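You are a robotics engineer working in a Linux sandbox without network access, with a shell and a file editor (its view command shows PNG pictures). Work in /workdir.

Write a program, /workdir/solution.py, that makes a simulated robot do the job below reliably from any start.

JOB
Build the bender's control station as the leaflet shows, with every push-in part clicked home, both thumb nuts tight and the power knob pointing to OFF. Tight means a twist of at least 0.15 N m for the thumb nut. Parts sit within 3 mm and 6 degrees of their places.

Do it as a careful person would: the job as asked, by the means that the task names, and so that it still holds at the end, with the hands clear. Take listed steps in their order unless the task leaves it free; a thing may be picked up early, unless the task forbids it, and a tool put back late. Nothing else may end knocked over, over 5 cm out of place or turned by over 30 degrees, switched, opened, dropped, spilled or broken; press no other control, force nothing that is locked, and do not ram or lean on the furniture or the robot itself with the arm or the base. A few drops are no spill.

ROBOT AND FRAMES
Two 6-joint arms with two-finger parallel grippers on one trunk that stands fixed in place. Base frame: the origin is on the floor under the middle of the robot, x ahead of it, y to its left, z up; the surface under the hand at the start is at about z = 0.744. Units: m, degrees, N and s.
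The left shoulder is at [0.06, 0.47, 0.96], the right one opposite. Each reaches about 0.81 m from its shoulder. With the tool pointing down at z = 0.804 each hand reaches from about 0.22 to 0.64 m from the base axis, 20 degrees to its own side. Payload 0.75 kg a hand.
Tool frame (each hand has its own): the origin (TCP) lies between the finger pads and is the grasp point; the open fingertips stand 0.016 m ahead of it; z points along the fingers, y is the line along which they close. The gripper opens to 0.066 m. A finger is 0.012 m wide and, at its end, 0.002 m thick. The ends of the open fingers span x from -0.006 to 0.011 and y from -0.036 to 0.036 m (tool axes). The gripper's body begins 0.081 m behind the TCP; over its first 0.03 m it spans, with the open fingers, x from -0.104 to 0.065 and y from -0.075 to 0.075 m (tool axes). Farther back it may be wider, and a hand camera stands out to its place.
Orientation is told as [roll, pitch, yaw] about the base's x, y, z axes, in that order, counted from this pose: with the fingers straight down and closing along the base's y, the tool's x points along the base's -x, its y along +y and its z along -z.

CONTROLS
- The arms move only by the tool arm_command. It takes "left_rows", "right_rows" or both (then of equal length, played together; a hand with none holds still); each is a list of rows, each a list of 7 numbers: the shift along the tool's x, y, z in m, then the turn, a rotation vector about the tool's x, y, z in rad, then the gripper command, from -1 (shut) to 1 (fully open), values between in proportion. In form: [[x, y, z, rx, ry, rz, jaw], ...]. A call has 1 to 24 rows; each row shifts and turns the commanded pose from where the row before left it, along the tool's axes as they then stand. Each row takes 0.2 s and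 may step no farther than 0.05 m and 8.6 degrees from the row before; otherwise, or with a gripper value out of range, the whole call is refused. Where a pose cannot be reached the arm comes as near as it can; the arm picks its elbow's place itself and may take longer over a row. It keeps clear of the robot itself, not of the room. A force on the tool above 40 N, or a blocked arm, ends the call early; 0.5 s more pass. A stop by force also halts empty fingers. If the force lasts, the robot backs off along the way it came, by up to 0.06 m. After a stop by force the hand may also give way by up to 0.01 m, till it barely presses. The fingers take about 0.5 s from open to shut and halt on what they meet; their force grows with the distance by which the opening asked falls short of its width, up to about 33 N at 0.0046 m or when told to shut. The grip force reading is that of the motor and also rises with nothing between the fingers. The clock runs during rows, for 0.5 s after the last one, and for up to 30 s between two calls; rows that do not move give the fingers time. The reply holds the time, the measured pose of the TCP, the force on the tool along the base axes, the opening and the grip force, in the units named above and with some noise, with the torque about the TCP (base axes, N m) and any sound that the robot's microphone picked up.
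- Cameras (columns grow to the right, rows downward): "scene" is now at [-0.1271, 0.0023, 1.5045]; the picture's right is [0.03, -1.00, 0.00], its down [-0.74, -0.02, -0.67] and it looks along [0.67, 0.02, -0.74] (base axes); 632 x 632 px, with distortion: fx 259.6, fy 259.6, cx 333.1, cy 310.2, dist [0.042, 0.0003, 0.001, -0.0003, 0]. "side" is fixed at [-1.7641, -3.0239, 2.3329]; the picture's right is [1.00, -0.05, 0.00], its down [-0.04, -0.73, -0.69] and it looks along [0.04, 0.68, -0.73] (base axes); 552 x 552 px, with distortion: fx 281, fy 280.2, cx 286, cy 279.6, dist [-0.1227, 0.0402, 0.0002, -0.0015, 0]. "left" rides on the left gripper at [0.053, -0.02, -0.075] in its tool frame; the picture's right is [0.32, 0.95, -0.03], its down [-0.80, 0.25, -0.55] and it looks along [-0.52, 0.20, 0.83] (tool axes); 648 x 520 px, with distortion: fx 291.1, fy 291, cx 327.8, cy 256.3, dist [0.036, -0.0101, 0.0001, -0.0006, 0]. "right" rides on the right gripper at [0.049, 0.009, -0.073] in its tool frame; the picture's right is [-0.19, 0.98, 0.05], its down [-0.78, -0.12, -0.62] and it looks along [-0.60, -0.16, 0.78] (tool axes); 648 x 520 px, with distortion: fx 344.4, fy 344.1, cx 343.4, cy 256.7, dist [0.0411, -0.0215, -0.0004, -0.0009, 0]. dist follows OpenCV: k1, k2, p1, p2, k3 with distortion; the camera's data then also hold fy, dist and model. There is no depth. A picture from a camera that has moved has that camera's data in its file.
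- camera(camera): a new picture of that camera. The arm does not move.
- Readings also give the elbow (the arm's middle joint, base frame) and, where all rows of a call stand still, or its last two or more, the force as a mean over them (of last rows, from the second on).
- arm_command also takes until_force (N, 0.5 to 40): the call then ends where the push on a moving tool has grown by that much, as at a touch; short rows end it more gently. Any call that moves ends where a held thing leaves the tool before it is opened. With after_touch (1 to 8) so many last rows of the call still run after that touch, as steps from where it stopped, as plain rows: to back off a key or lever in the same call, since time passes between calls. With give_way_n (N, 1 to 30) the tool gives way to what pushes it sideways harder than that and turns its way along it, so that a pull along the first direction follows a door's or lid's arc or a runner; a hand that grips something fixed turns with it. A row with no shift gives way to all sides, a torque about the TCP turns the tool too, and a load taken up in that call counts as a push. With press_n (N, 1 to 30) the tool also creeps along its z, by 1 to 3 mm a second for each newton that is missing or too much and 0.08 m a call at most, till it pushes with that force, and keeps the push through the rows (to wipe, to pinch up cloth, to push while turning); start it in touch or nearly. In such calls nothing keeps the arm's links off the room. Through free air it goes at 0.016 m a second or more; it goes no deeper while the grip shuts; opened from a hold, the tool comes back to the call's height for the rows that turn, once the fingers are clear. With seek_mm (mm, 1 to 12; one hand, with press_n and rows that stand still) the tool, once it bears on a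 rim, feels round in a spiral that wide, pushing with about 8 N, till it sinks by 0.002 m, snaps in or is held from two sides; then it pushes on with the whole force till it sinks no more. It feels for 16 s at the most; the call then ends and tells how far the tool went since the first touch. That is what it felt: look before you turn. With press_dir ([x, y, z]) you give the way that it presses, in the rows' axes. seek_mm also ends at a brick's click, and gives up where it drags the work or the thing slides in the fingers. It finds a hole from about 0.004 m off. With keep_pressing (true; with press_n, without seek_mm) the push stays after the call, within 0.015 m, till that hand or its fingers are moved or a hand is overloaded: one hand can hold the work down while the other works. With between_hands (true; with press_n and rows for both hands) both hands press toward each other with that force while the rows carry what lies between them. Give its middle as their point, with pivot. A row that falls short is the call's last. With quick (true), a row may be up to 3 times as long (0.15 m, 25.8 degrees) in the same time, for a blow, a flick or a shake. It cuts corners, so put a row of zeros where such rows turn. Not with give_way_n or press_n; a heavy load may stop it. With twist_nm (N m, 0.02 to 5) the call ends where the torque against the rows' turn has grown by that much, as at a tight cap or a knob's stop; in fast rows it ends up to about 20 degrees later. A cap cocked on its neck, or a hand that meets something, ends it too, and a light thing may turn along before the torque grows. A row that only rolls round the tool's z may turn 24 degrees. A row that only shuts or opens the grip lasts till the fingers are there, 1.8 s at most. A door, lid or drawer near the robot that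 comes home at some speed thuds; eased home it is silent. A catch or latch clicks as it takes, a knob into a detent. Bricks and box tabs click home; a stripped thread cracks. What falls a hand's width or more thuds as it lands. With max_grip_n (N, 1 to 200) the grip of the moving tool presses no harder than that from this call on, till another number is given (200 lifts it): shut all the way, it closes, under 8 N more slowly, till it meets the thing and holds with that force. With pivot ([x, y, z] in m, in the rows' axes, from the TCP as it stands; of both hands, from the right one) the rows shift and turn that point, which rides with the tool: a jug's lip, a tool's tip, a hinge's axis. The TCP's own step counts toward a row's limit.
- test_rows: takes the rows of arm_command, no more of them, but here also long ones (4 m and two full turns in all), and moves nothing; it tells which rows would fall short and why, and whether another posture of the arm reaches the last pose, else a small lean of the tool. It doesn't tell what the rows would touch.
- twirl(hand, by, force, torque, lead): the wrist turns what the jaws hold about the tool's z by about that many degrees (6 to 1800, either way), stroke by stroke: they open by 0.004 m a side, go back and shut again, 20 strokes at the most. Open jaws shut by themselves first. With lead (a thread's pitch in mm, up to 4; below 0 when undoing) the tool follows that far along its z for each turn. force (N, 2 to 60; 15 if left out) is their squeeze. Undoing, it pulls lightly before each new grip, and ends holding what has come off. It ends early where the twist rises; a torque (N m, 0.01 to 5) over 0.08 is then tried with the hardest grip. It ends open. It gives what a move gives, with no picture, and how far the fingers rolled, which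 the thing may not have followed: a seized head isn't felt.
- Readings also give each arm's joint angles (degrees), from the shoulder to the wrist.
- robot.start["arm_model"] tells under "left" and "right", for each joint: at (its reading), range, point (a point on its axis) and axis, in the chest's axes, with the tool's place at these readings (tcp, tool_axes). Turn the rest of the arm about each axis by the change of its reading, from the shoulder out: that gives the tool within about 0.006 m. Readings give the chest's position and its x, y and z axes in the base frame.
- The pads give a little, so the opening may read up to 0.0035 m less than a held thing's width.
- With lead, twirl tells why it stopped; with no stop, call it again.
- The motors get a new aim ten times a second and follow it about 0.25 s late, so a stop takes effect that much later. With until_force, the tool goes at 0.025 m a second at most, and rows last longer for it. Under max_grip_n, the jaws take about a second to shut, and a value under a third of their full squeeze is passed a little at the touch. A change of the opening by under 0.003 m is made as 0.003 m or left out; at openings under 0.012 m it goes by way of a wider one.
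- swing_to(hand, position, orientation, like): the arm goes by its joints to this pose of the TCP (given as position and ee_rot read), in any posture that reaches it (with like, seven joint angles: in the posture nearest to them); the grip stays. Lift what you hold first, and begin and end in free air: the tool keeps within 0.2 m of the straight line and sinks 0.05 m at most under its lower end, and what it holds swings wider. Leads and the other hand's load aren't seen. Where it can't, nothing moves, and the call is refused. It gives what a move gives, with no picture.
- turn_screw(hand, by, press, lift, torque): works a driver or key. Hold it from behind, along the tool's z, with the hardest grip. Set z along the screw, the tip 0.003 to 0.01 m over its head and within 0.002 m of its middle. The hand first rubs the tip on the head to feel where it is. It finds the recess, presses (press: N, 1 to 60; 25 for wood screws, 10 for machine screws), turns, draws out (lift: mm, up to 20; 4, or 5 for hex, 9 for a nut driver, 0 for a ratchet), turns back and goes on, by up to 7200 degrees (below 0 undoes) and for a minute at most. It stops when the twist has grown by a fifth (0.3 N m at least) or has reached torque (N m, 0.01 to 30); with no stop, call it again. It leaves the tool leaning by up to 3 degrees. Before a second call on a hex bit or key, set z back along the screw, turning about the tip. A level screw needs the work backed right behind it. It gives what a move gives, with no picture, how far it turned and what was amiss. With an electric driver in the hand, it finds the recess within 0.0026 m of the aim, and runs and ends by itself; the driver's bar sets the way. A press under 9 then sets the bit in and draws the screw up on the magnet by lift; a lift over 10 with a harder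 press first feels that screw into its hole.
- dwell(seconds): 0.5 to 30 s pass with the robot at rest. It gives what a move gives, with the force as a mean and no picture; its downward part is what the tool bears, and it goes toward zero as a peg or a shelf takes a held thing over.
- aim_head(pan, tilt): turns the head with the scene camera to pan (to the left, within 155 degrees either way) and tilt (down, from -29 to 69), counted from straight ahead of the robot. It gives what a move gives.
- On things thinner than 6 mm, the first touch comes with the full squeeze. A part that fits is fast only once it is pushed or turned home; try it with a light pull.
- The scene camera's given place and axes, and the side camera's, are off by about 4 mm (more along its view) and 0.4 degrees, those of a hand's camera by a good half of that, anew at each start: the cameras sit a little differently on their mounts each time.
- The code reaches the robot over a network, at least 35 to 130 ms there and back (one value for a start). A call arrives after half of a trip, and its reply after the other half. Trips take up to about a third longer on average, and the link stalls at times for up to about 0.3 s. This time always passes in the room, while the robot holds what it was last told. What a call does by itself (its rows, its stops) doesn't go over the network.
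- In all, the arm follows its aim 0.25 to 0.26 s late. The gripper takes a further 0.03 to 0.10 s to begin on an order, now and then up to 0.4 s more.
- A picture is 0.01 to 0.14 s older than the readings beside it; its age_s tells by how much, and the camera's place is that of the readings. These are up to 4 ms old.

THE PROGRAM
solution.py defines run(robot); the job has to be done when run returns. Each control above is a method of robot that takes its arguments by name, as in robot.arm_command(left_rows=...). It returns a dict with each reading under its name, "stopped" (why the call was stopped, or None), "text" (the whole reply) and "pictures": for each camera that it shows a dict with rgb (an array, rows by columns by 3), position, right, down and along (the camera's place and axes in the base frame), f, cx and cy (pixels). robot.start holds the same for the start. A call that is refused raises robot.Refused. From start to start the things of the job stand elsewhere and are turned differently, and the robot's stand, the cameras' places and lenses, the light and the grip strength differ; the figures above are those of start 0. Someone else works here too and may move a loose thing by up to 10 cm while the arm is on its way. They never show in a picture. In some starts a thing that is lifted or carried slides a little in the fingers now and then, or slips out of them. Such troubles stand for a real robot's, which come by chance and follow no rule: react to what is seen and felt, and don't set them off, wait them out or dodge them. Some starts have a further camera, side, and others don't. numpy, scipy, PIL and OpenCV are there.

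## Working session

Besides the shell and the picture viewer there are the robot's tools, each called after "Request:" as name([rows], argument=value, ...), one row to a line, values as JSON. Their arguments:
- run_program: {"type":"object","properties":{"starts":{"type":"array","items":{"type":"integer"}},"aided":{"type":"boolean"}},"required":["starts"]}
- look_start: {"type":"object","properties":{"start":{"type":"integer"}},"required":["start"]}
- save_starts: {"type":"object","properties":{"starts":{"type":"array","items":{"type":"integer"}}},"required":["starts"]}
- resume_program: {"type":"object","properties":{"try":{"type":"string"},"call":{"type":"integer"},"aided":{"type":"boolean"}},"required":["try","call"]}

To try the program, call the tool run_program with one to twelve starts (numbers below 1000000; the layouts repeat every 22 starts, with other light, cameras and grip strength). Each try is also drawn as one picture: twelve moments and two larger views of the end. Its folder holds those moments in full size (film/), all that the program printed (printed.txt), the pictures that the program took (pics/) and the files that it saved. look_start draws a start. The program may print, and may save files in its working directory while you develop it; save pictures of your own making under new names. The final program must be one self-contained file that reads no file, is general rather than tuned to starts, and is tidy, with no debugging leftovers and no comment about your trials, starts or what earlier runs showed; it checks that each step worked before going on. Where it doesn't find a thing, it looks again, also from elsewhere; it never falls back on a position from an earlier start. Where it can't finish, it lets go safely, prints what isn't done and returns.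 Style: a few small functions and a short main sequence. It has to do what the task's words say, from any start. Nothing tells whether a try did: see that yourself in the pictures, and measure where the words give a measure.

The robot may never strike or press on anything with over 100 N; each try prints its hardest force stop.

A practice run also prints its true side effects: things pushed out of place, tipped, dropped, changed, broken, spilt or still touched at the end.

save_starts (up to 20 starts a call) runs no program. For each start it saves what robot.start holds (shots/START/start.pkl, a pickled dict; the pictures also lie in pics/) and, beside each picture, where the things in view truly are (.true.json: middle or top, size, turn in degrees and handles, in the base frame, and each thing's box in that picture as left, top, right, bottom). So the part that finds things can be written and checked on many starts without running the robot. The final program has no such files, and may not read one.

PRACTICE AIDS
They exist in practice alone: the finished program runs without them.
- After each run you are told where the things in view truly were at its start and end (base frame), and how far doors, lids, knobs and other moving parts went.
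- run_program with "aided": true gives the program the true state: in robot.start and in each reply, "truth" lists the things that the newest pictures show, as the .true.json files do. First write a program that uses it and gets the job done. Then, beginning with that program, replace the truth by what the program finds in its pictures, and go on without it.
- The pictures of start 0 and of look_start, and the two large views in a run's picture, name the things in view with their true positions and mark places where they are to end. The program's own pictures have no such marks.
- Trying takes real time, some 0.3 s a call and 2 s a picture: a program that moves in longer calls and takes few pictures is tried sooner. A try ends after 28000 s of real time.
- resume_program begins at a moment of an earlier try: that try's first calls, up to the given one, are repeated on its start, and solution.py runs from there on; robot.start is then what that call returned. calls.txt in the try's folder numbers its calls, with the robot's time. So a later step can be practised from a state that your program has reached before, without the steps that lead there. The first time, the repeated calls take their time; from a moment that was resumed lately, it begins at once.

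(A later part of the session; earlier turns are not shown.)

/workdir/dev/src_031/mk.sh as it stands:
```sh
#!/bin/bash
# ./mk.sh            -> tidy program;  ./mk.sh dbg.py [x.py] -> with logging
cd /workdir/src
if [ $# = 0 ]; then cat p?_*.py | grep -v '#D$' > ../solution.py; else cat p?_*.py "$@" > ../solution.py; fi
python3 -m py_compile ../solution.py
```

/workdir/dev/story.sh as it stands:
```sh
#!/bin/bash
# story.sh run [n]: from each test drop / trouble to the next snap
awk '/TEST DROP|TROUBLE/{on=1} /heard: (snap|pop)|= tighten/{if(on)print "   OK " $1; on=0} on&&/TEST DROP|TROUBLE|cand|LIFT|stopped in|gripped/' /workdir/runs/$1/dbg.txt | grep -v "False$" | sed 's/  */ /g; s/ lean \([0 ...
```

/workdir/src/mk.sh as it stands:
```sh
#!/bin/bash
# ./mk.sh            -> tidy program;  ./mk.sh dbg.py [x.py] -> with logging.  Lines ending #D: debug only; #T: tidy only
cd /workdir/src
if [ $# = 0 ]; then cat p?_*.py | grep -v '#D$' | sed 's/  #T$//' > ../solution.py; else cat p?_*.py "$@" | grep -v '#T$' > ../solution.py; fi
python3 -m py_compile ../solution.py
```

Request:
run_program(starts=[112,116,119,121,122,123,124,126,127,128])

```text
start 112: the program ran to its end; ended at 7374 s after 4078 calls; force stops 0; side effects: none; picture: runs/046_start112/film.png
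truly, at the start (base frame, m): control station base middle [0.515, -0.081, 0.784], turned -113.0 degrees; control station cover middle [0.707, 0.171, 0.783], turned -99.0 degrees; plug-in relay middle [0.436, -0.454, 0.768], turned -175.0 degrees; plug-in relay middle [0.427, -0.327, 0.768], turned -9.0 degrees; fuse carrier middle [0.36, -0.117, 0.762], turned 59.0 degrees; fuse carrier middle [0.534, -0.37, 0.762], turned -94.0 degrees; fuse carrier middle [0.459, -0.387, 0.762], turned -94.0 degrees; green contact block middle [0.37, -0.289, 0.765], turned 71.0 degrees; green contact block middle [0.64, -0.305, 0.765], turned -41.0 degrees; red contact block middle [0.46, -0.271, 0.765], turned -105.0 degrees; green button cap middle [0.353, -0.422, 0.757], turned -119.0 degrees; black button cap middle [0.434, -0.495, 0.757], turned -113.0 degrees; stop button cap middle [0.571, -0.323, 0.762], turned -55.0 degrees; power knob middle [0.538, -0.433, 0.761], turned -75.0 degrees; pilot bulb middle [0.529, 0.138, 0.756], turned -88.0 degrees; lamp lens middle [0.467, 0.276, 0.758], turned -89.0 degrees
truly, at the end (base frame, m): control station base middle [0.312, 0.003, 0.784], turned -88.0 degrees; control station cover middle [0.707, 0.171, 0.783], turned -99.0 degrees; plug-in relay middle [0.345, 0.024, 0.78], turned 92.0 degrees; plug-in relay middle [0.343, 0.068, 0.78], turned -89.0 degrees; fuse carrier middle [0.348, -0.072, 0.774], turned -88.0 degrees; fuse carrier middle [0.346, -0.017, 0.774], turned -88.0 degrees; fuse carrier middle [0.347, -0.045, 0.774], turned -88.0 degrees; green contact block middle [0.284, 0.026, 0.777], turned -88.0 degrees; green contact block middle [0.285, -0.023, 0.777], turned 93.0 degrees; red contact block middle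 [0.287, -0.071, 0.777], turned 92.0 degrees; green button cap middle [0.353, -0.422, 0.757], turned -119.0 degrees; black button cap middle [0.434, -0.495, 0.757], turned -113.0 degrees; stop button cap middle [0.571, -0.323, 0.762], turned -55.0 degrees; power knob middle [0.538, -0.433, 0.761], turned -75.0 degrees; pilot bulb middle [0.529, 0.138, 0.756], turned -88.0 degrees; lamp lens middle [0.467, 0.276, 0.758], turned -89.0 degrees
Stopped, as the cover is not where it was. Not done: cover, thumb nut, thumb nut, pilot bulb, lamp lens, power knob, green button cap, black button cap, stop button cap

start 116: the program ran to its end; ended at 3763 s after 2057 calls; force stops 0; side effects: none; picture: runs/046_start116/film.png
truly, at the start (base frame, m): control station base middle [0.455, -0.076, 0.785], turned -108.0 degrees; control station cover middle [0.666, 0.202, 0.784], turned -97.0 degrees; plug-in relay middle [0.619, -0.266, 0.771], turned -136.0 degrees; plug-in relay middle [0.428, -0.289, 0.771], turned 130.0 degrees; fuse carrier middle [0.497, 0.289, 0.765], turned -46.0 degrees; fuse carrier middle [0.494, -0.3, 0.765], turned -122.0 degrees; fuse carrier middle [0.366, -0.267, 0.765], turned 122.0 degrees; green contact block middle [0.481, -0.343, 0.768], turned 78.0 degrees; green contact block middle [0.616, -0.36, 0.768], turned 140.0 degrees; red contact block middle [0.563, -0.225, 0.768], turned -81.0 degrees; green button cap middle [0.255, -0.426, 0.761], turned -77.0 degrees; black button cap middle [0.543, -0.474, 0.761], turned -78.0 degrees; stop button cap middle [0.622, -0.416, 0.765], turned -69.0 degrees; power knob middle [0.525, -0.392, 0.764], turned -107.0 degrees; pilot bulb middle [0.418, 0.114, 0.76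], turned -88.0 degrees; lamp lens middle [0.514, -0.26, 0.761], turned -66.0 degrees
truly, at the end (base frame, m): control station base middle [0.308, -0.037, 0.785], turned -89.0 degrees; control station cover middle [0.308, -0.037, 0.79], turned -89.0 degrees; green button cap middle [0.255, -0.426, 0.761], turned -77.0 degrees; black button cap middle [0.543, -0.474, 0.761], turned -78.0 degrees; stop button cap middle [0.622, -0.416, 0.765], turned -69.0 degrees; power knob middle [0.525, -0.392, 0.764], turned -107.0 degrees; pilot bulb middle [0.322, -0.071, 0.82], turned 96.0 degrees; lamp lens middle [0.514, -0.26, 0.761], turned -66.0 degrees; thumb nut middle [0.337, 0.06, 0.821], turned -33.0 degrees; thumb nut middle [0.34, -0.133, 0.821], turned -42.0 degrees
Stopped, as the pilot bulb cannot be reached. Not done: pilot bulb, lamp lens, power knob, green button cap, black button cap, stop button cap

start 119: the program ran to its end; ended at 2916 s after 1719 calls; force stops 0; side effects: none; picture: runs/046_start119/film.png
truly, at the start (base frame, m): control station base middle [0.561, 0.054, 0.783], turned -73.0 degrees; control station cover middle [0.645, 0.352, 0.782], turned -77.0 degrees; plug-in relay middle [0.609, -0.097, 0.768], turned -85.0 degrees; plug-in relay middle [0.488, -0.1, 0.768], turned 159.0 degrees; fuse carrier middle [0.336, -0.03, 0.763], turned 107.0 degrees; fuse carrier middle [0.681, -0.195, 0.763], turned -38.0 degrees; fuse carrier middle [0.527, -0.23, 0.763], turned -122.0 degrees; green contact block middle [0.52, -0.152, 0.766], turned 113.0 degrees; green contact block middle [0.559, -0.115, 0.766], turned -65.0 degrees; red contact block middle [0.404, -0.201, 0.766], turned -133.0 degrees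; green button cap middle [0.43, 0.3, 0.758], turned -69.0 degrees; black button cap middle [0.477, -0.265, 0.758], turned -119.0 degrees; stop button cap middle [0.698, -0.352, 0.763], turned -85.0 degrees; power knob middle [0.6, -0.238, 0.762], turned -137.0 degrees; pilot bulb middle [0.394, 0.347, 0.757], turned -93.0 degrees; lamp lens middle [0.345, 0.116, 0.759], turned -90.0 degrees
truly, at the end (base frame, m): control station base middle [0.317, -0.007, 0.783], turned -87.0 degrees; control station cover middle [0.317, -0.008, 0.788], turned -87.0 degrees; green button cap middle [0.295, 0.013, 0.822], turned -33.0 degrees; black button cap middle [0.297, -0.031, 0.822], turned -130.0 degrees; stop button cap middle [0.3, -0.075, 0.827], turned 54.0 degrees; power knob middle [0.293, 0.057, 0.826], turned -87.0 degrees; lamp lens middle [0.351, -0.006, 0.826], turned 5.0 degrees; thumb nut middle [0.343, 0.092, 0.819], turned -29.0 degrees; thumb nut middle [0.354, -0.103, 0.819], turned 41.0 degrees
The control station is built.

start 121: the program ran to its end; ended at 4889 s after 2931 calls; force stops 0; side effects: none; picture: runs/046_start121/film.png
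truly, at the start (base frame, m): control station base middle [0.512, 0.067, 0.784], turned -71.0 degrees; control station cover middle [0.556, 0.345, 0.783], turned -103.0 degrees; plug-in relay middle [0.53, -0.239, 0.77], turned -162.0 degrees; plug-in relay middle [0.39, -0.078, 0.77], turned -5.0 degrees; fuse carrier middle [0.629, -0.178, 0.764], turned 157.0 degrees; fuse carrier middle [0.439, 0.358, 0.764], turned 167.0 degrees; fuse carrier middle [0.557, -0.115, 0.764], turned 53.0 degrees; green contact block middle [0.514, -0.149, 0.767], turned 107.0 degrees; green contact block middle [0.57, -0.174, 0.767], turned 101.0 degrees; red contact block middle [0.39, -0.177, 0.767], turned -77.0 degrees; green button cap middle [0.547, -0.359, 0.76], turned -112.0 degrees; black button cap middle [0.352, 0.421, 0.76], turned -75.0 degrees; stop button cap middle [0.614, -0.336, 0.764], turned -105.0 degrees; power knob middle [0.489, -0.263, 0.764], turned -138.0 degrees; pilot bulb middle [0.506, -0.11, 0.759], turned -56.0 degrees; lamp lens middle [0.384, 0.271, 0.761], turned -42.0 degrees
truly, at the end (base frame, m): control station base middle [0.312, 0.003, 0.784], turned -90.0 degrees; control station cover middle [0.312, 0.003, 0.788], turned -90.0 degrees; plug-in relay middle [0.341, 0.059, 0.78], turned 90.0 degrees; plug-in relay middle [0.341, 0.019, 0.78], turned -91.0 degrees; green button cap middle [0.291, 0.024, 0.821], turned 67.0 degrees; black button cap middle [0.291, -0.018, 0.821], turned -29.0 degrees; stop button cap middle [0.773, -0.527, 0.732], turned -73.0 degrees; power knob middle [0.293, 0.065, 0.825], turned -91.0 degrees; lamp lens middle [0.343, 0.002, 0.825], turned 124.0 degrees; thumb nut middle [0.342, 0.096, 0.818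], turned -4.0 degrees; thumb nut middle [0.341, -0.09, 0.818], turned 61.0 degrees
Stopped, as no stop button cap is to be found. Not done: stop button cap

start 122: the program ran to its end; ended at 3482 s after 2059 calls; force stops 0; side effects: none; picture: runs/046_start122/film.png
truly, at the start (base frame, m): control station base middle [0.528, 0.019, 0.787], turned -62.0 degrees; control station cover middle [0.622, 0.376, 0.786], turned -88.0 degrees; plug-in relay middle [0.68, -0.095, 0.771], turned -67.0 degrees; plug-in relay middle [0.668, -0.179, 0.771], turned -84.0 degrees; fuse carrier middle [0.542, -0.221, 0.766], turned 112.0 degrees; fuse carrier middle [0.484, -0.164, 0.766], turned -46.0 degrees; fuse carrier middle [0.526, 0.326, 0.766], turned -167.0 degrees; green contact block middle [0.467, 0.416, 0.769], turned 123.0 degrees; green contact block middle [0.624, -0.225, 0.769], turned -116.0 degrees; red contact block middle [0.618, -0.178, 0.769], turned 49.0 degrees; green button cap middle [0.486, -0.254, 0.761], turned -83.0 degrees; black button cap middle [0.35, -0.273, 0.761], turned -113.0 degrees; stop button cap middle [0.373, -0.148, 0.766], turned -45.0 degrees; power knob middle [0.568, -0.157, 0.765], turned -101.0 degrees; pilot bulb middle [0.732, -0.32, 0.76], turned -111.0 degrees; lamp lens middle [0.615, -0.265, 0.762], turned -76.0 degrees
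truly, at the end (base frame, m): control station base middle [0.304, 0.034, 0.787], turned -82.0 degrees; control station cover middle [0.305, 0.034, 0.792], turned -82.0 degrees; green button cap middle [0.279, 0.053, 0.829], turned 137.0 degrees; black button cap middle [0.286, 0.007, 0.829], turned 88.0 degrees; stop button cap middle [0.292, -0.039, 0.834], turned 113.0 degrees; power knob middle [0.274, 0.099, 0.833], turned -81.0 degrees; lamp lens middle [0.339, 0.039, 0.833], turned -9.0 degrees; thumb nut middle [0.322, 0.141, 0.825], turned -70.0 degrees; thumb nut middle [0.352, -0.063, 0.825], turned 21.0 degrees
The control station is built.

start 123: the program ran to its end; ended at 3979 s after 2265 calls; force stops 0; side effects: none; picture: runs/046_start123/film.png
truly, at the start (base frame, m): control station base middle [0.559, -0.007, 0.769], turned -88.0 degrees; control station cover middle [0.61, 0.307, 0.768], turned -98.0 degrees; plug-in relay middle [0.454, -0.46, 0.755], turned 159.0 degrees; plug-in relay middle [0.351, -0.267, 0.755], turned -166.0 degrees; fuse carrier middle [0.455, -0.319, 0.749], turned 83.0 degrees; fuse carrier middle [0.488, -0.258, 0.749], turned -50.0 degrees; fuse carrier middle [0.47, 0.299, 0.749], turned 156.0 degrees; green contact block middle [0.608, -0.272, 0.752], turned 88.0 degrees; green contact block middle [0.622, -0.223, 0.752], turned -8.0 degrees; red contact block middle [0.641, -0.343, 0.752], turned -41.0 degrees; green button cap middle [0.339, -0.421, 0.745], turned -129.0 degrees; black button cap middle [0.489, -0.157, 0.745], turned -97.0 degrees; stop button cap middle [0.542, -0.231, 0.749], turned -103.0 degrees; power knob middle [0.361, -0.102, 0.748], turned -97.0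 degrees; pilot bulb middle [0.363, -0.354, 0.744], turned -83.0 degrees; lamp lens middle [0.425, 0.313, 0.746], turned -88.0 degrees
truly, at the end (base frame, m): control station base middle [0.307, 0.0, 0.769], turned -85.0 degrees; control station cover middle [0.308, 0.0, 0.774], turned -85.0 degrees; green button cap middle [0.285, 0.019, 0.808], turned 124.0 degrees; black button cap middle [0.289, -0.023, 0.808], turned -168.0 degrees; stop button cap middle [0.292, -0.066, 0.812], turned -51.0 degrees; power knob middle [0.283, 0.062, 0.811], turned -85.0 degrees; lamp lens middle [0.34, 0.002, 0.811], turned -160.0 degrees; thumb nut middle [0.346, -0.092, 0.804], turned 76.0 degrees; thumb nut middle [0.33, 0.098, 0.804], turned -76.0 degrees
The control station is built.

start 124: the program ran to its end; ended at 3504 s after 2047 calls; force stops 0; side effects: none; picture: runs/046_start124/film.png
truly, at the start (base frame, m): control station base middle [0.533, -0.057, 0.776], turned -81.0 degrees; control station cover middle [0.608, 0.261, 0.775], turned -89.0 degrees; plug-in relay middle [0.664, -0.228, 0.76], turned -42.0 degrees; plug-in relay middle [0.616, -0.304, 0.76], turned -64.0 degrees; fuse carrier middle [0.626, -0.391, 0.754], turned 32.0 degrees; fuse carrier middle [0.533, -0.344, 0.754], turned -81.0 degrees; fuse carrier middle [0.609, -0.243, 0.754], turned -29.0 degrees; green contact block middle [0.523, -0.298, 0.757], turned -88.0 degrees; green contact block middle [0.34, -0.382, 0.757], turned 64.0 degrees; red contact block middle [0.379, -0.269, 0.757], turned 89.0 degrees; green button cap middle [0.423, -0.313, 0.749], turned -51.0 degrees; black button cap middle [0.379, 0.056, 0.749], turned -72.0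 degrees; stop button cap middle [0.717, -0.312, 0.754], turned -128.0 degrees; power knob middle [0.562, -0.406, 0.753], turned -101.0 degrees; pilot bulb middle [0.451, -0.412, 0.748], turned -67.0 degrees; lamp lens middle [0.425, 0.18, 0.75], turned -66.0 degrees
truly, at the end (base frame, m): control station base middle [0.319, 0.001, 0.776], turned -85.0 degrees; control station cover middle [0.32, 0.001, 0.781], turned -85.0 degrees; green button cap middle [0.294, 0.023, 0.82], turned 88.0 degrees; black button cap middle [0.298, -0.025, 0.82], turned -129.0 degrees; stop button cap middle [0.302, -0.073, 0.825], turned -148.0 degrees; power knob middle [0.292, 0.071, 0.824], turned -85.0 degrees; lamp lens middle [0.356, 0.004, 0.824], turned -62.0 degrees; thumb nut middle [0.362, -0.103, 0.816], turned 43.0 degrees; thumb nut middle [0.345, 0.111, 0.816], turned -44.0 degrees
The control station is built.

start 126: the program ran to its end; ended at 2239 s after 1271 calls; force stops 0; side effects: none; picture: runs/046_start126/film.png
truly, at the start (base frame, m): control station base middle [0.481, 0.053, 0.773], turned -65.0 degrees; control station cover middle [0.684, 0.351, 0.772], turned -98.0 degrees; plug-in relay middle [0.64, -0.137, 0.759], turned -43.0 degrees; plug-in relay middle [0.507, -0.229, 0.759], turned 0.0 degrees; fuse carrier middle [0.481, -0.109, 0.754], turned 98.0 degrees; fuse carrier middle [0.6, -0.21, 0.754], turned -144.0 degrees; fuse carrier middle [0.559, -0.284, 0.754], turned -115.0 degrees; green contact block middle [0.557, -0.129, 0.756], turned -112.0 degrees; green contact block middle [0.32, -0.263, 0.756], turned -66.0 degrees; red contact block middle [0.329, -0.142, 0.756], turned 39.0 degrees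; green button cap middle [0.507, -0.329, 0.749], turned -86.0 degrees; black button cap middle [0.516, 0.319, 0.749], turned -70.0 degrees; stop button cap middle [0.618, -0.334, 0.754], turned -78.0 degrees; power knob middle [0.624, -0.257, 0.753], turned -105.0 degrees; pilot bulb middle [0.44, 0.326, 0.748], turned -69.0 degrees; lamp lens middle [0.483, 0.264, 0.75], turned -40.0 degrees
truly, at the end (base frame, m): control station base middle [0.316, 0.035, 0.773], turned -84.0 degrees; control station cover middle [0.684, 0.351, 0.772], turned -98.0 degrees; plug-in relay middle [0.344, 0.055, 0.769], turned -83.0 degrees; plug-in relay middle [0.34, 0.094, 0.769], turned 96.0 degrees; fuse carrier middle [0.347, 0.02, 0.764], turned -83.0 degrees; fuse carrier middle [0.564, -0.452, 0.754], turned -144.0 degrees; fuse carrier middle [0.356, 0.0, 0.763], turned 65.0 degrees; green contact block middle [0.557, -0.129, 0.756], turned -112.0 degrees; green contact block middle [0.32, -0.263, 0.756], turned -66.0 degrees; red contact block middle [0.329, -0.142, 0.756], turned 39.0 degrees; green button cap middle [0.507, -0.329, 0.749], turned -86.0 degrees; black button cap middle [0.516, 0.319, 0.749], turned -70.0 degrees; stop button cap middle [0.618, -0.334, 0.754], turned -78.0 degrees; power knob middle [0.624, -0.257, 0.753], turned -105.0 degrees; lamp lens middle [0.483, 0.264, 0.75], turned -40.0 degrees; thumb nut middle [0.588, -0.383, 0.746], turned -123.0 degrees
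Stopped, as the fuse carrier does not go in. Not done: fuse carrier, fuse carrier, green contact block, green contact block, red contact block, cover, thumb nut, thumb nut, pilot bulb, lamp lens, power knob, green button cap, black button cap, stop button cap

start 127: the program ran to its end; ended at 3368 s after 1868 calls; force stops 0; side effects: none; picture: runs/046_start127/film.png
truly, at the start (base frame, m): control station base middle [0.48, 0.094, 0.779], turned -85.0 degrees; control station cover middle [0.59, 0.438, 0.777], turned -72.0 degrees; plug-in relay middle [0.524, -0.23, 0.763], turned -5.0 degrees; plug-in relay middle [0.628, -0.16, 0.763], turned -89.0 degrees; fuse carrier middle [0.348, -0.312, 0.758], turned -30.0 degrees; fuse carrier middle [0.445, 0.486, 0.758], turned 105.0 degrees; fuse carrier middle [0.509, -0.093, 0.758], turned 131.0 degrees; green contact block middle [0.357, -0.004, 0.761], turned -100.0 degrees; green contact block middle [0.384, -0.129, 0.761], turned -93.0 degrees; red contact block middle [0.6, -0.205, 0.761], turned -46.0 degrees; green button cap middle [0.45, 0.323, 0.753], turned -60.0 degrees; black button cap middle [0.586, -0.068, 0.753], turned -60.0 degrees; stop button cap middle [0.515, -0.303, 0.758], turned -87.0 degrees; power knob middle [0.639, -0.264, 0.757], turned -108.0 degrees; pilot bulb middle [0.545, -0.18, 0.752], turned -132.0 degrees; lamp lens middle [0.476, -0.224, 0.753], turned -72.0 degrees
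truly, at the end (base frame, m): control station base middle [0.305, 0.006, 0.779], turned -89.0 degrees; control station cover middle [0.306, 0.005, 0.784], turned -89.0 degrees; green button cap middle [0.283, 0.028, 0.82], turned 93.0 degrees; black button cap middle [0.284, -0.018, 0.82], turned 63.0 degrees; stop button cap middle [0.285, -0.064, 0.825], turned 64.0 degrees; power knob middle [0.283, 0.074, 0.824], turned -90.0 degrees; lamp lens middle [0.34, 0.006, 0.824], turned 5.0 degrees; thumb nut middle [0.335, 0.109, 0.817], turned -13.0 degrees; thumb nut middle [0.34, -0.095, 0.817], turned -33.0 degrees
The control station is built.

start 128: the program ran to its end; ended at 1942 s after 1119 calls; force stops 0; side effects: none; picture: runs/046_start128/film.png
truly, at the start (base frame, m): control station base middle [0.439, 0.15, 0.772], turned -85.0 degrees; control station cover middle [0.615, 0.465, 0.771], turned -85.0 degrees; plug-in relay middle [0.489, -0.048, 0.757], turned -147.0 degrees; plug-in relay middle [0.587, -0.136, 0.757], turned -111.0 degrees; fuse carrier middle [0.445, -0.105, 0.751], turned 96.0 degrees; fuse carrier middle [0.515, -0.106, 0.751], turned -111.0 degrees; fuse carrier middle [0.396, -0.091, 0.751], turned 70.0 degrees; green contact block middle [0.7, -0.245, 0.754], turned -29.0 degrees; green contact block middle [0.592, 0.101, 0.754], turned 62.0 degrees; red contact block middle [0.603, -0.075, 0.754], turned -23.0 degrees; green button cap middle [0.404, 0.432, 0.746], turned -91.0 degrees; black button cap middle [0.7, -0.167, 0.746], turned -55.0 degrees; stop button cap middle [0.518, -0.162, 0.751], turned -92.0 degrees; power knob middle [0.433, -0.206, 0.75], turned -88.0 degrees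; pilot bulb middle [0.371, 0.361, 0.745], turned -64.0 degrees; lamp lens middle [0.334, -0.153, 0.747], turned -79.0 degrees
truly, at the end (base frame, m): control station base middle [0.32, 0.038, 0.772], turned -87.0 degrees; control station cover middle [0.615, 0.465, 0.771], turned -85.0 degrees; plug-in relay middle [0.349, 0.102, 0.769], turned 93.0 degrees; plug-in relay middle [0.351, 0.058, 0.768], turned -87.0 degrees; fuse carrier middle [0.353, 0.02, 0.762], turned -88.0 degrees; fuse carrier middle [0.356, -0.033, 0.762], turned -87.0 degrees; fuse carrier middle [0.354, -0.007, 0.762], turned -87.0 degrees; green contact block middle [0.295, 0.013, 0.765], turned 94.0 degrees; green contact block middle [0.292, 0.06, 0.765], turned -87.0 degrees; red contact block middle [0.643, -0.08, 0.743], turned -1.0 degrees; green button cap middle [0.404, 0.432, 0.746], turned -91.0 degrees; black button cap middle [0.573, -0.285, 0.746], turned -27.0 degrees; stop button cap middle [0.488, -0.254, 0.751], turned -94.0 degrees; power knob middle [0.433, -0.206, 0.75], turned -88.0 degrees; pilot bulb middle [0.371, 0.361, 0.745], turned -64.0 degrees; lamp lens middle [0.334, -0.153, 0.747], turned -79.0 degrees
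Stopped, as the red contact block cannot be reached. Not done: red contact block, cover, thumb nut, thumb nut, pilot bulb, lamp lens, power knob, green button cap, black button cap, stop button cap
```

```bash
cd /workdir/dev; rm -rf ../runs/046*/pics; grep -c "TEST DROP" ../runs/046*/dbg.txt | sed 's/.*start//; s/.dbg.txt//' | tr '\n' ' '; grep -h END ../runs/046*/dbg.txt | tr '\n' ' '; for s in 112 116 121 126 128; do echo; echo "== $s"; ./story.sh 046_start$s 60 | cut -c1-900; done
```

```text
112:1 116:3 119:4 121:4 122:4 123:4 124:4 126:1 127:4 128:1 [4076] END cpu 793 MB 1115 [2055] END cpu 543 MB 1195 [1717] END cpu 349 MB 1010 [2929] END cpu 369 MB 736 [2057] END cpu 328 MB 428 [2263] END cpu 417 MB 897 [2045] END cpu 315 MB 1147 [1269] END cpu 367 MB 699 [1866] END cpu 373 MB 343 [1117] END cpu 311 MB 721 
== 112

[972] TEST DROP red blk rim [288 -71 770.];[976] ! red blk lost;[1036] cand 0.61 red blk [ 288 -107 767.] tilt 100 6;[1469] LIFT red blk [ 288 -107 767.] right l12;[1479] gripped 29.2 of 34.2 ;[1496] LIFT red blk [ 459 -421 754.] right l45;[1506] gripped 29.0 of 29.2 ;[1525] LIFT red blk [ 461 -420 766.] right l0;[1537] gripped 29.0 of 29.2 ; OK [1555];[1565] ! cover lost;[1806] cand 0.51 stop cap [ 572 -326 763.] tilt 0 5;[2058] ! cover lost;[2564] ! cover lost;[3062] ! cover lost;[3574] ! cover lost;[4068] ! cover lost;

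== 116

[397] TEST DROP relay hover [341 24 792.];[401] ! relay lost;[438] cand 0.57 relay [410 -1 764.] tilt 90 5;[438] LIFT relay [ 619 -262 771.] right l7;[451] gripped 20.0 of 20.8 ; OK [475];
[794] TEST DROP red blk carry [385 -93 859.];[802] ! red blk lost;[824] cand 0.56 red blk [ 427 -103 758.] tilt 90 2;[824] LIFT red blk [ 427 -103 758.] right l0;[835] gripped 25.9 of 26.2 ;[854] LIFT red blk [467 -67 758.] right l38;[864] gripped 25.9 of 26.2 ;[869] >> stopped in row 23 (right hand): the held thing left the tool;;[869] ! right arm met something;[869] ! red blk lost;[899] cand 0.62 red blk [394 -0 758.] tilt 90 4;[899] LIFT red blk [394 -0 758.] right l7;[911] gripped 25.9 of 26.2 ;[930] LIFT red blk [ 466 -199 758.] right l37;[941] gripped 25.9 of 26.2 ;[960] LIFT red blk [ 467 -200 769.] right l0;[973] gripped 25.9 of 26.2 ; OK [995];[1082] ! thumb nut lost;[1107] cand 0.70 thumb nut [476 257 759.] tilt 0 5;[1107] LIFT thumb nut [476 257 759.] left l0;[1111] ! thumb nut has moved;[1112] LIFT thumb nut [509 69 759.] left l7;[1124] gripped 22.9 of 23.0 ;[1145] LIFT thumb
[1604] TEST DROP pilot bulb rim [342 -35 831.];[1608] ! pilot bulb lost;[1959] cand 0.45 pilot bulb [ 198 -171 761.] tilt 0 4;[1959] cand 0.43 pilot bulb [ 199 -169 757.] tilt 90 4;[1959] cand 0.43 pilot bulb [176 95 757.] tilt 90 4;[2044] cand 0.44 pilot bulb [176 95 757.] tilt 90 5;[2044] ! pilot bulb cannot be reached;

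== 121

[1255] TEST DROP pilot bulb carry [381 -38 867.];[1261] ! pilot bulb lost;[1297] cand 0.51 pilot bulb [383 -40 759.] tilt 0 2;[1297] LIFT pilot bulb [383 -40 759.] right l7;[1301] ! pilot bulb has moved;[1302] LIFT pilot bulb [382 -36 755.] right l12;[1312] gripped 19.2 of 23.0 ;[1329] LIFT pilot bulb [ 560 -435 755.] right l0;[1340] gripped 10.0 of 11.6 ;[1360] LIFT pilot bulb [ 570 -428 755.] right l37;[1374] gripped 10.0 of 11.6 ;[1392] LIFT pilot bulb [ 573 -430 759.] right l0;[1403] gripped 10.0 of 11.6 ; OK [1425];
[1519] TEST DROP green cap carry [ 438 -196 865.];[1526] ! green cap lost;[1557] cand 0.51 green cap [ 425 -191 759.] tilt 90 2;[1557] LIFT green cap [ 425 -191 759.] right l0;[1568] gripped 19.8 of 21.0 ;[1586] LIFT green cap [ 469 -210 759.] right l37;[1597] gripped 19.8 of 21.0 ;[1614] LIFT green cap [ 473 -211 759.] right l0;[1625] gripped 19.8 of 21.0 ; OK [1643];
[1663] TEST DROP black cap carry [335 263 865.];[1669] ! black cap lost;[1897] cand 0.50 black cap [255 302 759.] tilt 90 4;[1897] LIFT black cap [255 302 759.] left l37;[1907] gripped 19.8 of 21.0 ;[1925] LIFT black cap [271 212 759.] left l0;[1936] gripped 19.8 of 21.0 ; OK [1955];
[1974] TEST DROP stop cap lift [ 613 -341 791.];[1982] ! stop cap lost;

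== 126
[388] ! relay lost;[410] cand 0.69 relay [ 496 -179 760.] tilt 0 5;[410] LIFT relay [ 496 -179 760.] right l15;[421] gripped 19.6 of 20.4 ; OK [449];
[521] TEST DROP fuse carrier rim [350 20 762.];[525] ! fuse carrier lost;[580] cand 0.62 fuse carrier [349 4 763.] tilt 79 8;[580] LIFT fuse carrier [ 482 -110 754.] right l0;[590] gripped 25.3 of 26.0 ; OK [614];[706] ! fuse carrier does not go in;[726] LIFT fuse carrier [ 559 -452 754.] right l0;[736] gripped 25.3 of 26.0 ;[810] ! fuse carrier does not go in;[832] LIFT fuse carrier [ 561 -452 754.] right l0;[845] gripped 11.1 of 12.0 ;[919] ! fuse carrier does not go in;[940] LIFT fuse carrier [ 560 -453 754.] right l0;[950] gripped 11.3 of 12.0 ;[1023] ! fuse carrier does not go in;[1044] LIFT fuse carrier [ 561 -454 754.] right l0;[1057] gripped 25.3 of 26.0 ;[1133] ! fuse carrier does not go in;[1155] LIFT fuse carrier [ 562 -455 754.] right l0;[1165] gripped 25.3 of 26.0 ;[1238] ! fuse carrier does not go in;

== 128

[405] TEST DROP relay carry [506 -81 836.];[411] ! relay lost;[444] cand 0.61 relay [469 -14 747.] tilt 90 4;[444] LIFT relay [488 -44 758.] right l23;[450] ! relay lost;[482] cand 0.54 relay [598 -23 747.] tilt 90 5;[482] LIFT relay [469 -14 747.] left l30;[496] gripped 26.6 of 27.3 ;[517] LIFT relay [472 140 758.] left l0;[528] gripped 21.5 of 22.4 ; OK [567];[780] ! fuse carrier has moved;[781] LIFT fuse carrier [ 507 -120 743.] right l6;[794] gripped 28.8 of 34.1 ;[811] LIFT fuse carrier [ 370 -420 743.] right l37;[822] gripped 27.7 of 28.5 ;[840] LIFT fuse carrier [ 371 -417 752.] right l0;[853] gripped 27.7 of 28.5 ; OK [875];[1008] ! red blk lost;[1045] cand 0.63 red blk [642 -75 744.] tilt 90 10;[1045] LIFT black cap [ 701 -160 747.] right l37;[1059] gripped 22.1 of 23.2 ;[1077] LIFT stop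 cap [ 518 -158 753.] right l0;[1090] gripped 34.5 of 35.6 ;[1107] ! red blk cannot be reache
```

```bash
cd /workdir; ls; wc -l src/*; cat mk.sh; df -h . | tail -1; ls runs | tail -25
```

```text
__pycache__
dev
pics
runs
shots
solution.py
src
start0
v
     70 src/dbg.py
      5 src/mk.sh
      0 src/old
    126 src/p1_geo.py
    181 src/p2_shapes.py
    255 src/p3_vis.py
    163 src/p4_arm.py
     50 src/p5_cal.py
    272 src/p6_bench.py
    176 src/p7_plan.py
    280 src/p8_skills.py
    116 src/p9_main.py
      7 src/x1.py
     30 src/x2.py
      1 src/x3.py
   1732 total
/dev/vda        252G   35G   48G  42% /
043_start97
043_start99
044_start89
045_start107
045_start108
045_start109
045_start110
045_start111
045_start113
045_start114
045_start115
045_start117
045_start118
045_start120
045_start125
046_start112
046_start116
046_start119
046_start121
046_start122
046_start123
046_start124
046_start126
046_start127
046_start128wc: src/old: Is a directory
cat: mk.sh: No such file or directory
```

```bash
cd /workdir; cat src/p6_bench.py
```

```text
# ---------------------------------------------------------------- what is on the table

CRUISE = 135
STANDS = [(290, 25, 0, 0), (270, 30, 40, 0), (260, 35, -45, -35), (250, 35, 60, 35),
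          (250, 35, 0, 35), (250, 30, -40, 0), (250, 35, 0, -35), (230, 15, 0, 0)]
NEAR_STANDS = [(230, 0, 0, 0), (220, 5, 70, 20), (220, 5, -70, -20)]


class Thing:
    """A thing that has been seen, with its pose and the parts that are fitted to it."""

    def __init__(self, kind, T, scale):
        self.kind, self.pose, self.scale, self.fitted = kind, T, scale, []

    @property
    def middle(self):
        return apply(self.pose, self.kind.shape.middle * self.scale)

    @property
    def parts(self):
        return [Thing(kind, self.seat(at), self.scale) for kind, at in self.fitted]

    @property
    def fittings(self):
        return [solid for part in self.parts for solid in part.solids]

    @property
    def solids(self):
        return [apply(self.pose, solid * self.scale) for solid in self.kind.shape.solids] + self.fittings

    def seat(self, at):
        return self.pose @ pose(at=np.multiply(at, self.scale))

    def covers(self, points):
        return abs(apply(inv(self.pose), points)[..., :2] / (120, 60)).max(-1) < self.scale

    def near(self, other):
        return norm((self.middle - other.middle)[:2]) < 18

    def hides(self, view, points):
        eye, *points = apply(inv(self.pose), np.vstack([view.camera[:3, 3], points])) / self.scale
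        return self.kind.shape.hides(eye, np.array(points), 3)


class Bench:
    """The arms, and all that is known of the table."""

    def __init__(self, robot):
        self.leaflet, self.cover, self.base = self.big = [Thing(kind, np.eye(4), 1) for kind in (LEAFLET_KIND, COVER_KIND, BASE_KIND)]
        self.robot, self.arms = robot, [Arm(robot, side, self.leaflet) for side in HANDED]
        self.cal, self.out = Calibration(self.arms), list(self.arms)
        self.station, self.loose, self.astray = self.base, [], []
        self.reserved, self.cleared, self.shunned = [], [], []  # floor to keep free, and tool poses in which a step failed
        self.hold = self.last_seen = None

    def rise(self, arm, load=0):
        while arm.tool[2, 3] < self.cal.table + CRUISE + load - 15:
            if not arm.line(shift(z=self.cal.table + CRUISE + load - arm.tool[2, 3]) @ arm.tool):
                raise Failed(f"the {arm.side} hand is caught")

    def park(self, but=None):
        for arm in [arm for arm in self.out if arm is not but]:
            self.rise(arm)
            arm.swing(leaning(SHOULDER[arm.side] + (225, 0, 50), 0, 0))
            self.out.remove(arm)

    def travel(self, arm, T, load=0):
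        """Takes one hand over everything to T, with the other hand out of the way."""
        self.park(arm)
        self.out, lift = [arm], self.cal.table + CRUISE + load - T[2, 3]
        self.rise(arm, load)
        arm.swing(shift(z=max(lift, 0)) @ T, 30 if self.hold else 45)
        if lift > 0 and not arm.line(T):
            raise Failed(f"the {arm.side} arm met something")

    def look_at(self, arm, at, distance, lean=0, spin=0, aside=0):
        """A picture from the nearest pose to the asked one that the arm can take, or None."""
        eye, arm.jaw = arm.mount[:3, 3], WIDE
        for more in range(0, 50, 5):
            T = leaning((0, 0, 0), arm.bearing(at) + aside * DEG, (lean + more) * DEG, spin * DEG)
            gaze, T[:3, 3] = apply(T, unit([14, 0, 15] - eye)), at - apply(T, eye)
            T[:3, 3] -= gaze * max(distance + more, (self.cal.table + CRUISE - T[2, 3]) / max(-gaze[2], 0.3))
            if slack(arm.joints(T)) > 3 * DEG and T[0, 3] > 200 and abs(T[1, 3] - 100 * T[1, 2]) < 520 and not arm.intrusion(T):
                self.travel(arm, T)
                return arm.look()

    def watch(self, hold):
        """A picture from the side, by the free hand, of a thing that is held over the station."""
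        arm, at, station = self.arms[hold.arm is self.arms[0]], hold.pose[:3, 3], self.station
        toward = turn(Z, arm.bearing(at))[:3, 0]
        x, y, _ = at - toward * (212 + max(170 * hold.arm.tool[:3, 2] @ toward, 0))
        self.out, arm.jaw = list(self.arms), WIDE
        arm.swing(leaning((x, y, self.cal.table + CRUISE), arm.bearing(at), 20 * DEG))
        view = arm.look().without(apply(hold.arm.tool, on_fingers(FINGER, hold.arm.opening)))
        seen = locate(view.without(station.fittings + hold.thing.solids), station.kind, station.pose, station.scale, 8, NEARLY)
        dbg(' watch %.2f' % seen[1], off(seen[0], station.pose))  #D
        view.camera = station.pose @ inv(seen[0]) @ view.camera
        return view

    def faces(self, view, points):
        """Whether the view shows each point from near, and well clear of the big things."""
        points = np.reshape(points, (-1, 3))
        shown = view.shows(view.project(points[:, None] + np.r_[np.eye(3), -np.eye(3)] * 7)).all(1)
        return shown & (norm(points - view.camera[:3, 3], axis=1) < 350) & ~np.any([big.hides(view, points) for big in self.big], 0)

    def find_big(self, things):
        """Finds big things roughly, with the head's camera."""
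        self.park()
        for pan, tilt in (0, 46), (18, 52), (-18, 40):
            self.robot.aim_head(pan=pan, tilt=tilt)
            view, scores = View(self.robot.camera(camera="scene")["pictures"]["scene"]), []
            for thing in self.big:
                if thing in things:
                    thing.pose, thing.scale, score = spot(view, thing.kind)
                    scores.append(score)
                    dbg(thing.kind.name, tw(thing.pose), '%.2f %.2f' % (thing.scale, score))  #D
                view = view.without(thing.solids)
            if min(scores) > 0.65:
                return
        raise Failed("the base, the cover or the leaflet is not in sight")

    def measure(self, thing, arms, stands):
        """Looks at a big thing from several sides, which tells its pose and the arms' errors."""
        index, count = self.cal.new_place(thing.pose), 0
        height = COVER_KIND.seats[0][2] if self.cover is thing is self.station else 0
        for arm, stand in product(sorted(arms, key=lambda arm: arm not in self.out), stands):
            if view := self.look_at(arm, thing.middle, *stand):
                reach = 75 if len(self.cal.sightings[arm]) < 3 or not count else 40
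                T, score, information = locate(view, thing.kind, thing.pose, self.cal.scale, reach)
                pre = off(T, thing.pose)  #D
                if score > 0.58 - 0.01 * len(thing.fitted):
                    self.cal.add(view, T, information, index, height)
                    thing.pose, count = self.cal.place(index) @ shift(z=height * self.cal.scale), count + 1
                    self.base.scale = self.cover.scale = self.cal.scale
                dbg(' measure', thing.kind.name, arm.side, stand, 'score %.2f' % score, pre, 'scale %.3f table %.1f' % (self.cal.scale, self.cal.table))  #D
        return count > 0

    def find_closely(self, thing, arms, stands):
        if not self.measure(thing, arms, stands):
            self.find_big([thing])
            if not self.measure(thing, arms, stands):
                raise Failed(f"the {thing.kind.name} is not in sight")

    def survey(self):
        """Finds the big things, and has both arms learn their errors from them."""
        self.find_big(self.big)
        self.cal.scale = (self.cover.scale + self.base.scale) / 2
        for thing in self.base, self.base, self.cover:
            if arms := [arm for arm in self.arms[::-1] if len(self.cal.sightings[arm]) < 5]:
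                self.find_closely(thing, arms, STANDS)
        self.find_closely(self.cover, self.arms, NEAR_STANDS)

    def missing(self):
        known = [thing.kind for thing in self.loose + self.base.parts + self.cover.parts]
        return [kind for kind in PARTS if known.count(kind) < len(kind.seats)]

    def floored(self, view, on_station=False):
        """The view, set to look for parts that lie on the table or on the station."""
        view.level = self.cal.table + on_station * (66 if self.station is self.cover else 13) * self.cal.scale
        view.floor = self.station.covers if on_station else on_table
        return view

    def find_parts(self, needed=None):
        """Looks over the table from several sides, first where a part was lost, until none is missing."""
        cells = np.array(list(product(range(215, 780, 45), range(-540, 541, 45), [self.cal.table + 15])))
        cells = cells[~self.base.covers(cells) & ~self.cover.covers(cells)]
        nearness = np.exp(-(norm(cells[:, None] - cells, axis=2) / 90) ** 2)
        rounds = [] if self.last_seen is None else [(2 * (norm((cells - self.last_seen)[:, :2], axis=1) < 150), 0.5)]
        seen, busy, views = np.zeros(len(cells)), np.zeros(len(cells)), []
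        for wanted, least in rounds + [(1.5, 0.5), (3, 0.47), (4, 0.44)]:
            while self.missing() and (lack := (wanted + 2 * busy - seen).clip(0, 1)).any():
                k = np.argmax(lack * (nearness @ lack).clip(0, 5) * [1 + (self.arms[int(at[1] < 0)] in self.out) for at in cells])
                arm, aside = self.arms[int(cells[k, 1] < 0)], (0, 35, -35)[len(views) % 3]
                seen += nearness[k] ** 2 / 2
                if view := self.look_at(arm, cells[k], 215, 10, 0, aside) or self.look_at(arm, cells[k], 215, -20, aside):
                    views.append(copy(self.floored(view)))
                    seen += self.faces(view, cells)
                    for _, at in self.patches(view, self.loose):
                        busy[norm(cells - at, axis=1).argmin()] = 1
            if self.missing():  #D
                dbg('search', len(views), 'views', [k.name for k in self.missing()][:3]); keep('search', self, views)  #D
            self.recognise(views, least)
            if self.missing() and (rounds or needed):
                self.search_station(least + 0.02)
        if needed and needed not in [thing.kind for thing in self.loose]:
            raise Hopeless(f"no {needed.name} is to be found")

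    def search_station(self, least):
        """Looks for parts that have fallen on the station."""
        views = [self.look_at(arm, self.station.middle + (0, y, 0), 170, 5, spin, aside)
                 for arm in self.arms for y, spin, aside in ((-60, 0, 30), (0, 40, 0), (0, -40, 0), (60, 0, -30))]
        dbg('station search'); keep('station', self, [v for v in views if v])  #D
        self.recognise([self.floored(view, True) for view in views if view], least, self.near_seats())

    def near_seats(self):
        """The missing parts as they would stand in their empty seats or beside them."""
        station, sides = self.station, [(0, 0, 1), (0, 0, 7), *ring(44, 3, n=8)]
        return [Thing(kind, station.seat(np.add(at, side)), station.scale) for kind in self.missing()
                for at, side in product(kind.seats, sides) if (kind, at) not in station.fitted and (kind in INNER) == (station is self.base)]

    def patches(self, view, known):
        """Each patch in the view that might be a missing part: the kinds that have its hue, and its place."""
        known = known + self.station.parts + (self.big if view.floor is on_table else [])
        return [([kind for kind in self.missing() if kind.hue == hue], at)
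                for hue in sorted({kind.hue for kind in self.missing()}) for at in blobs(view, hue)
                if self.faces(view, at)[0] and not any(thing.hides(view, view.cast(view.project(at), view.level))[0] for thing in known)]

    def guesses(self, view, kinds, at):
        """The kinds' parts at about that place, each in each way of lying, with how well they fit."""
        scale = self.cal.scale
        for kind in kinds:
            for rest in kind.rests:
                x, y, _ = view.cast(view.project(at), Thing(kind, kind.lying(rest, 0, (0, 0, view.level), scale), scale).middle[2])[0]
                yaws = np.arange(0, 360 / (kind.turns if abs(rest[2, 2]) > 0.99 else 1), 15) * DEG
                for T in slide(view, kind, [kind.lying(rest, yaw, (x, y, view.level), scale) for yaw in yaws], scale, 16)[:1]:
                    T, score = match(view, kind, T, scale, 2)
                    if score > 0.45:
                        yield score, Thing(kind, T, scale)

    def recognise(self, views, least, likely=()):
        """Adds the missing parts that explain the patches best in all the views together. Works on copies, to save memory."""
        guessed, scores = [], {part: [] for part in likely}
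        for view in map(copy, views):
            for kinds, at in self.patches(view, self.loose + [part for score, part in guessed if score > 0.76]):
                guessed += self.guesses(view, kinds, at)
        for _, part in sorted(guessed, key=lambda guess: -guess[0]):
            if sum(part.near(other) and part.kind is other.kind and part.pose[2, :3] @ other.pose[2, :3] > 0.99 for other in scores) < 2:
                scores[part] = []
        for blur, view, part in product((6, 4, 2), views, scores):
            if view.floor is not on_table and self.faces(view, part.middle)[0]:
                part.pose = refine(view, part.kind.shape, part.pose, part.scale, (blur, blur), PROPPED)[0]
        for view in map(copy, views):
            for part in scores:
                if self.faces(view, part.middle)[0]:
                    scores[part].append(match(view, part.kind, part.pose, part.scale, 5)[1])
        rating = {part: np.mean(sorted(its)[len(its) // 4:] + [0.35]) - 0.04 * (tilt_of(part.pose) > 0.3) for part, its in scores.items()}
        for part in sorted(rating, key=rating.get, reverse=True):
            if not any(map(part.near, self.loose)) and rating[part] > .42: dbg('  cand %.2f' % rating[part], part.kind.name, part.middle.round(), 'tilt %.0f' % (tilt_of(part.pose) / DEG), len(scores[part]), part.kind in self.missing())  #D
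            if rating[part] > least and part.kind in self.missing() and not any(map(part.near, self.loose)):
                self.loose.append(part)

    def check(self, view, thing, solids=()):
        """Corrects a thing's pose by a close view; one that is not there is given up for lost."""
        eye = view.camera[:3, 3]
        if thing in self.big:
            view = view.without(list(solids) + thing.fittings)
            T, score, _ = locate(view, thing.kind, thing.pose, thing.scale, 12, LEVEL)
            if score < 0.68:
                near = [thing.pose @ flat(x, y, 0, yaw * DEG) for x, y, yaw in product(range(-24, 25, 8), range(-24, 25, 8), (-5, 0, 5))]
                for guess in slide(view, thing.kind, near, thing.scale, 12)[:5]:
                    T, score = max((T, score), locate(view, thing.kind, guess, thing.scale, 6, LEVEL)[:2], key=lambda fit: fit[1])
        else:
            nearer = [other for other in self.loose + self.station.parts if norm(other.middle - eye) < norm(thing.middle - eye)]
            view = self.floored(view, self.station.covers(thing.middle)).without([solid for other in nearer for solid in other.solids])
            T, score = match(view, thing.kind, match(view, thing.kind, thing.pose, thing.scale, 20)[0], thing.scale, 2)
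            for rival, part in self.guesses(view, [thing.kind], Thing(thing.kind, T, thing.scale).middle):
                if rival > score + 0.06:
                    T, score = part.pose, rival - 0.06
        dbg(' check', thing.kind.name, '%.2f' % score, off(T, thing.pose)); snap('check', view, [(thing.kind.shape, T, thing.scale)], thing.kind.name, thing.pose)  #D
        if score < (0.52 if thing in self.big else 0.42):
            self.lose(thing)
        thing.pose = T

    def lose(self, thing):
        self.last_seen = thing.middle
        if thing in self.loose:
            self.loose.remove(thing)
        else:
            self.astray.append(thing)
        raise Failed(f"the {thing.kind.name} is not where it was")
```

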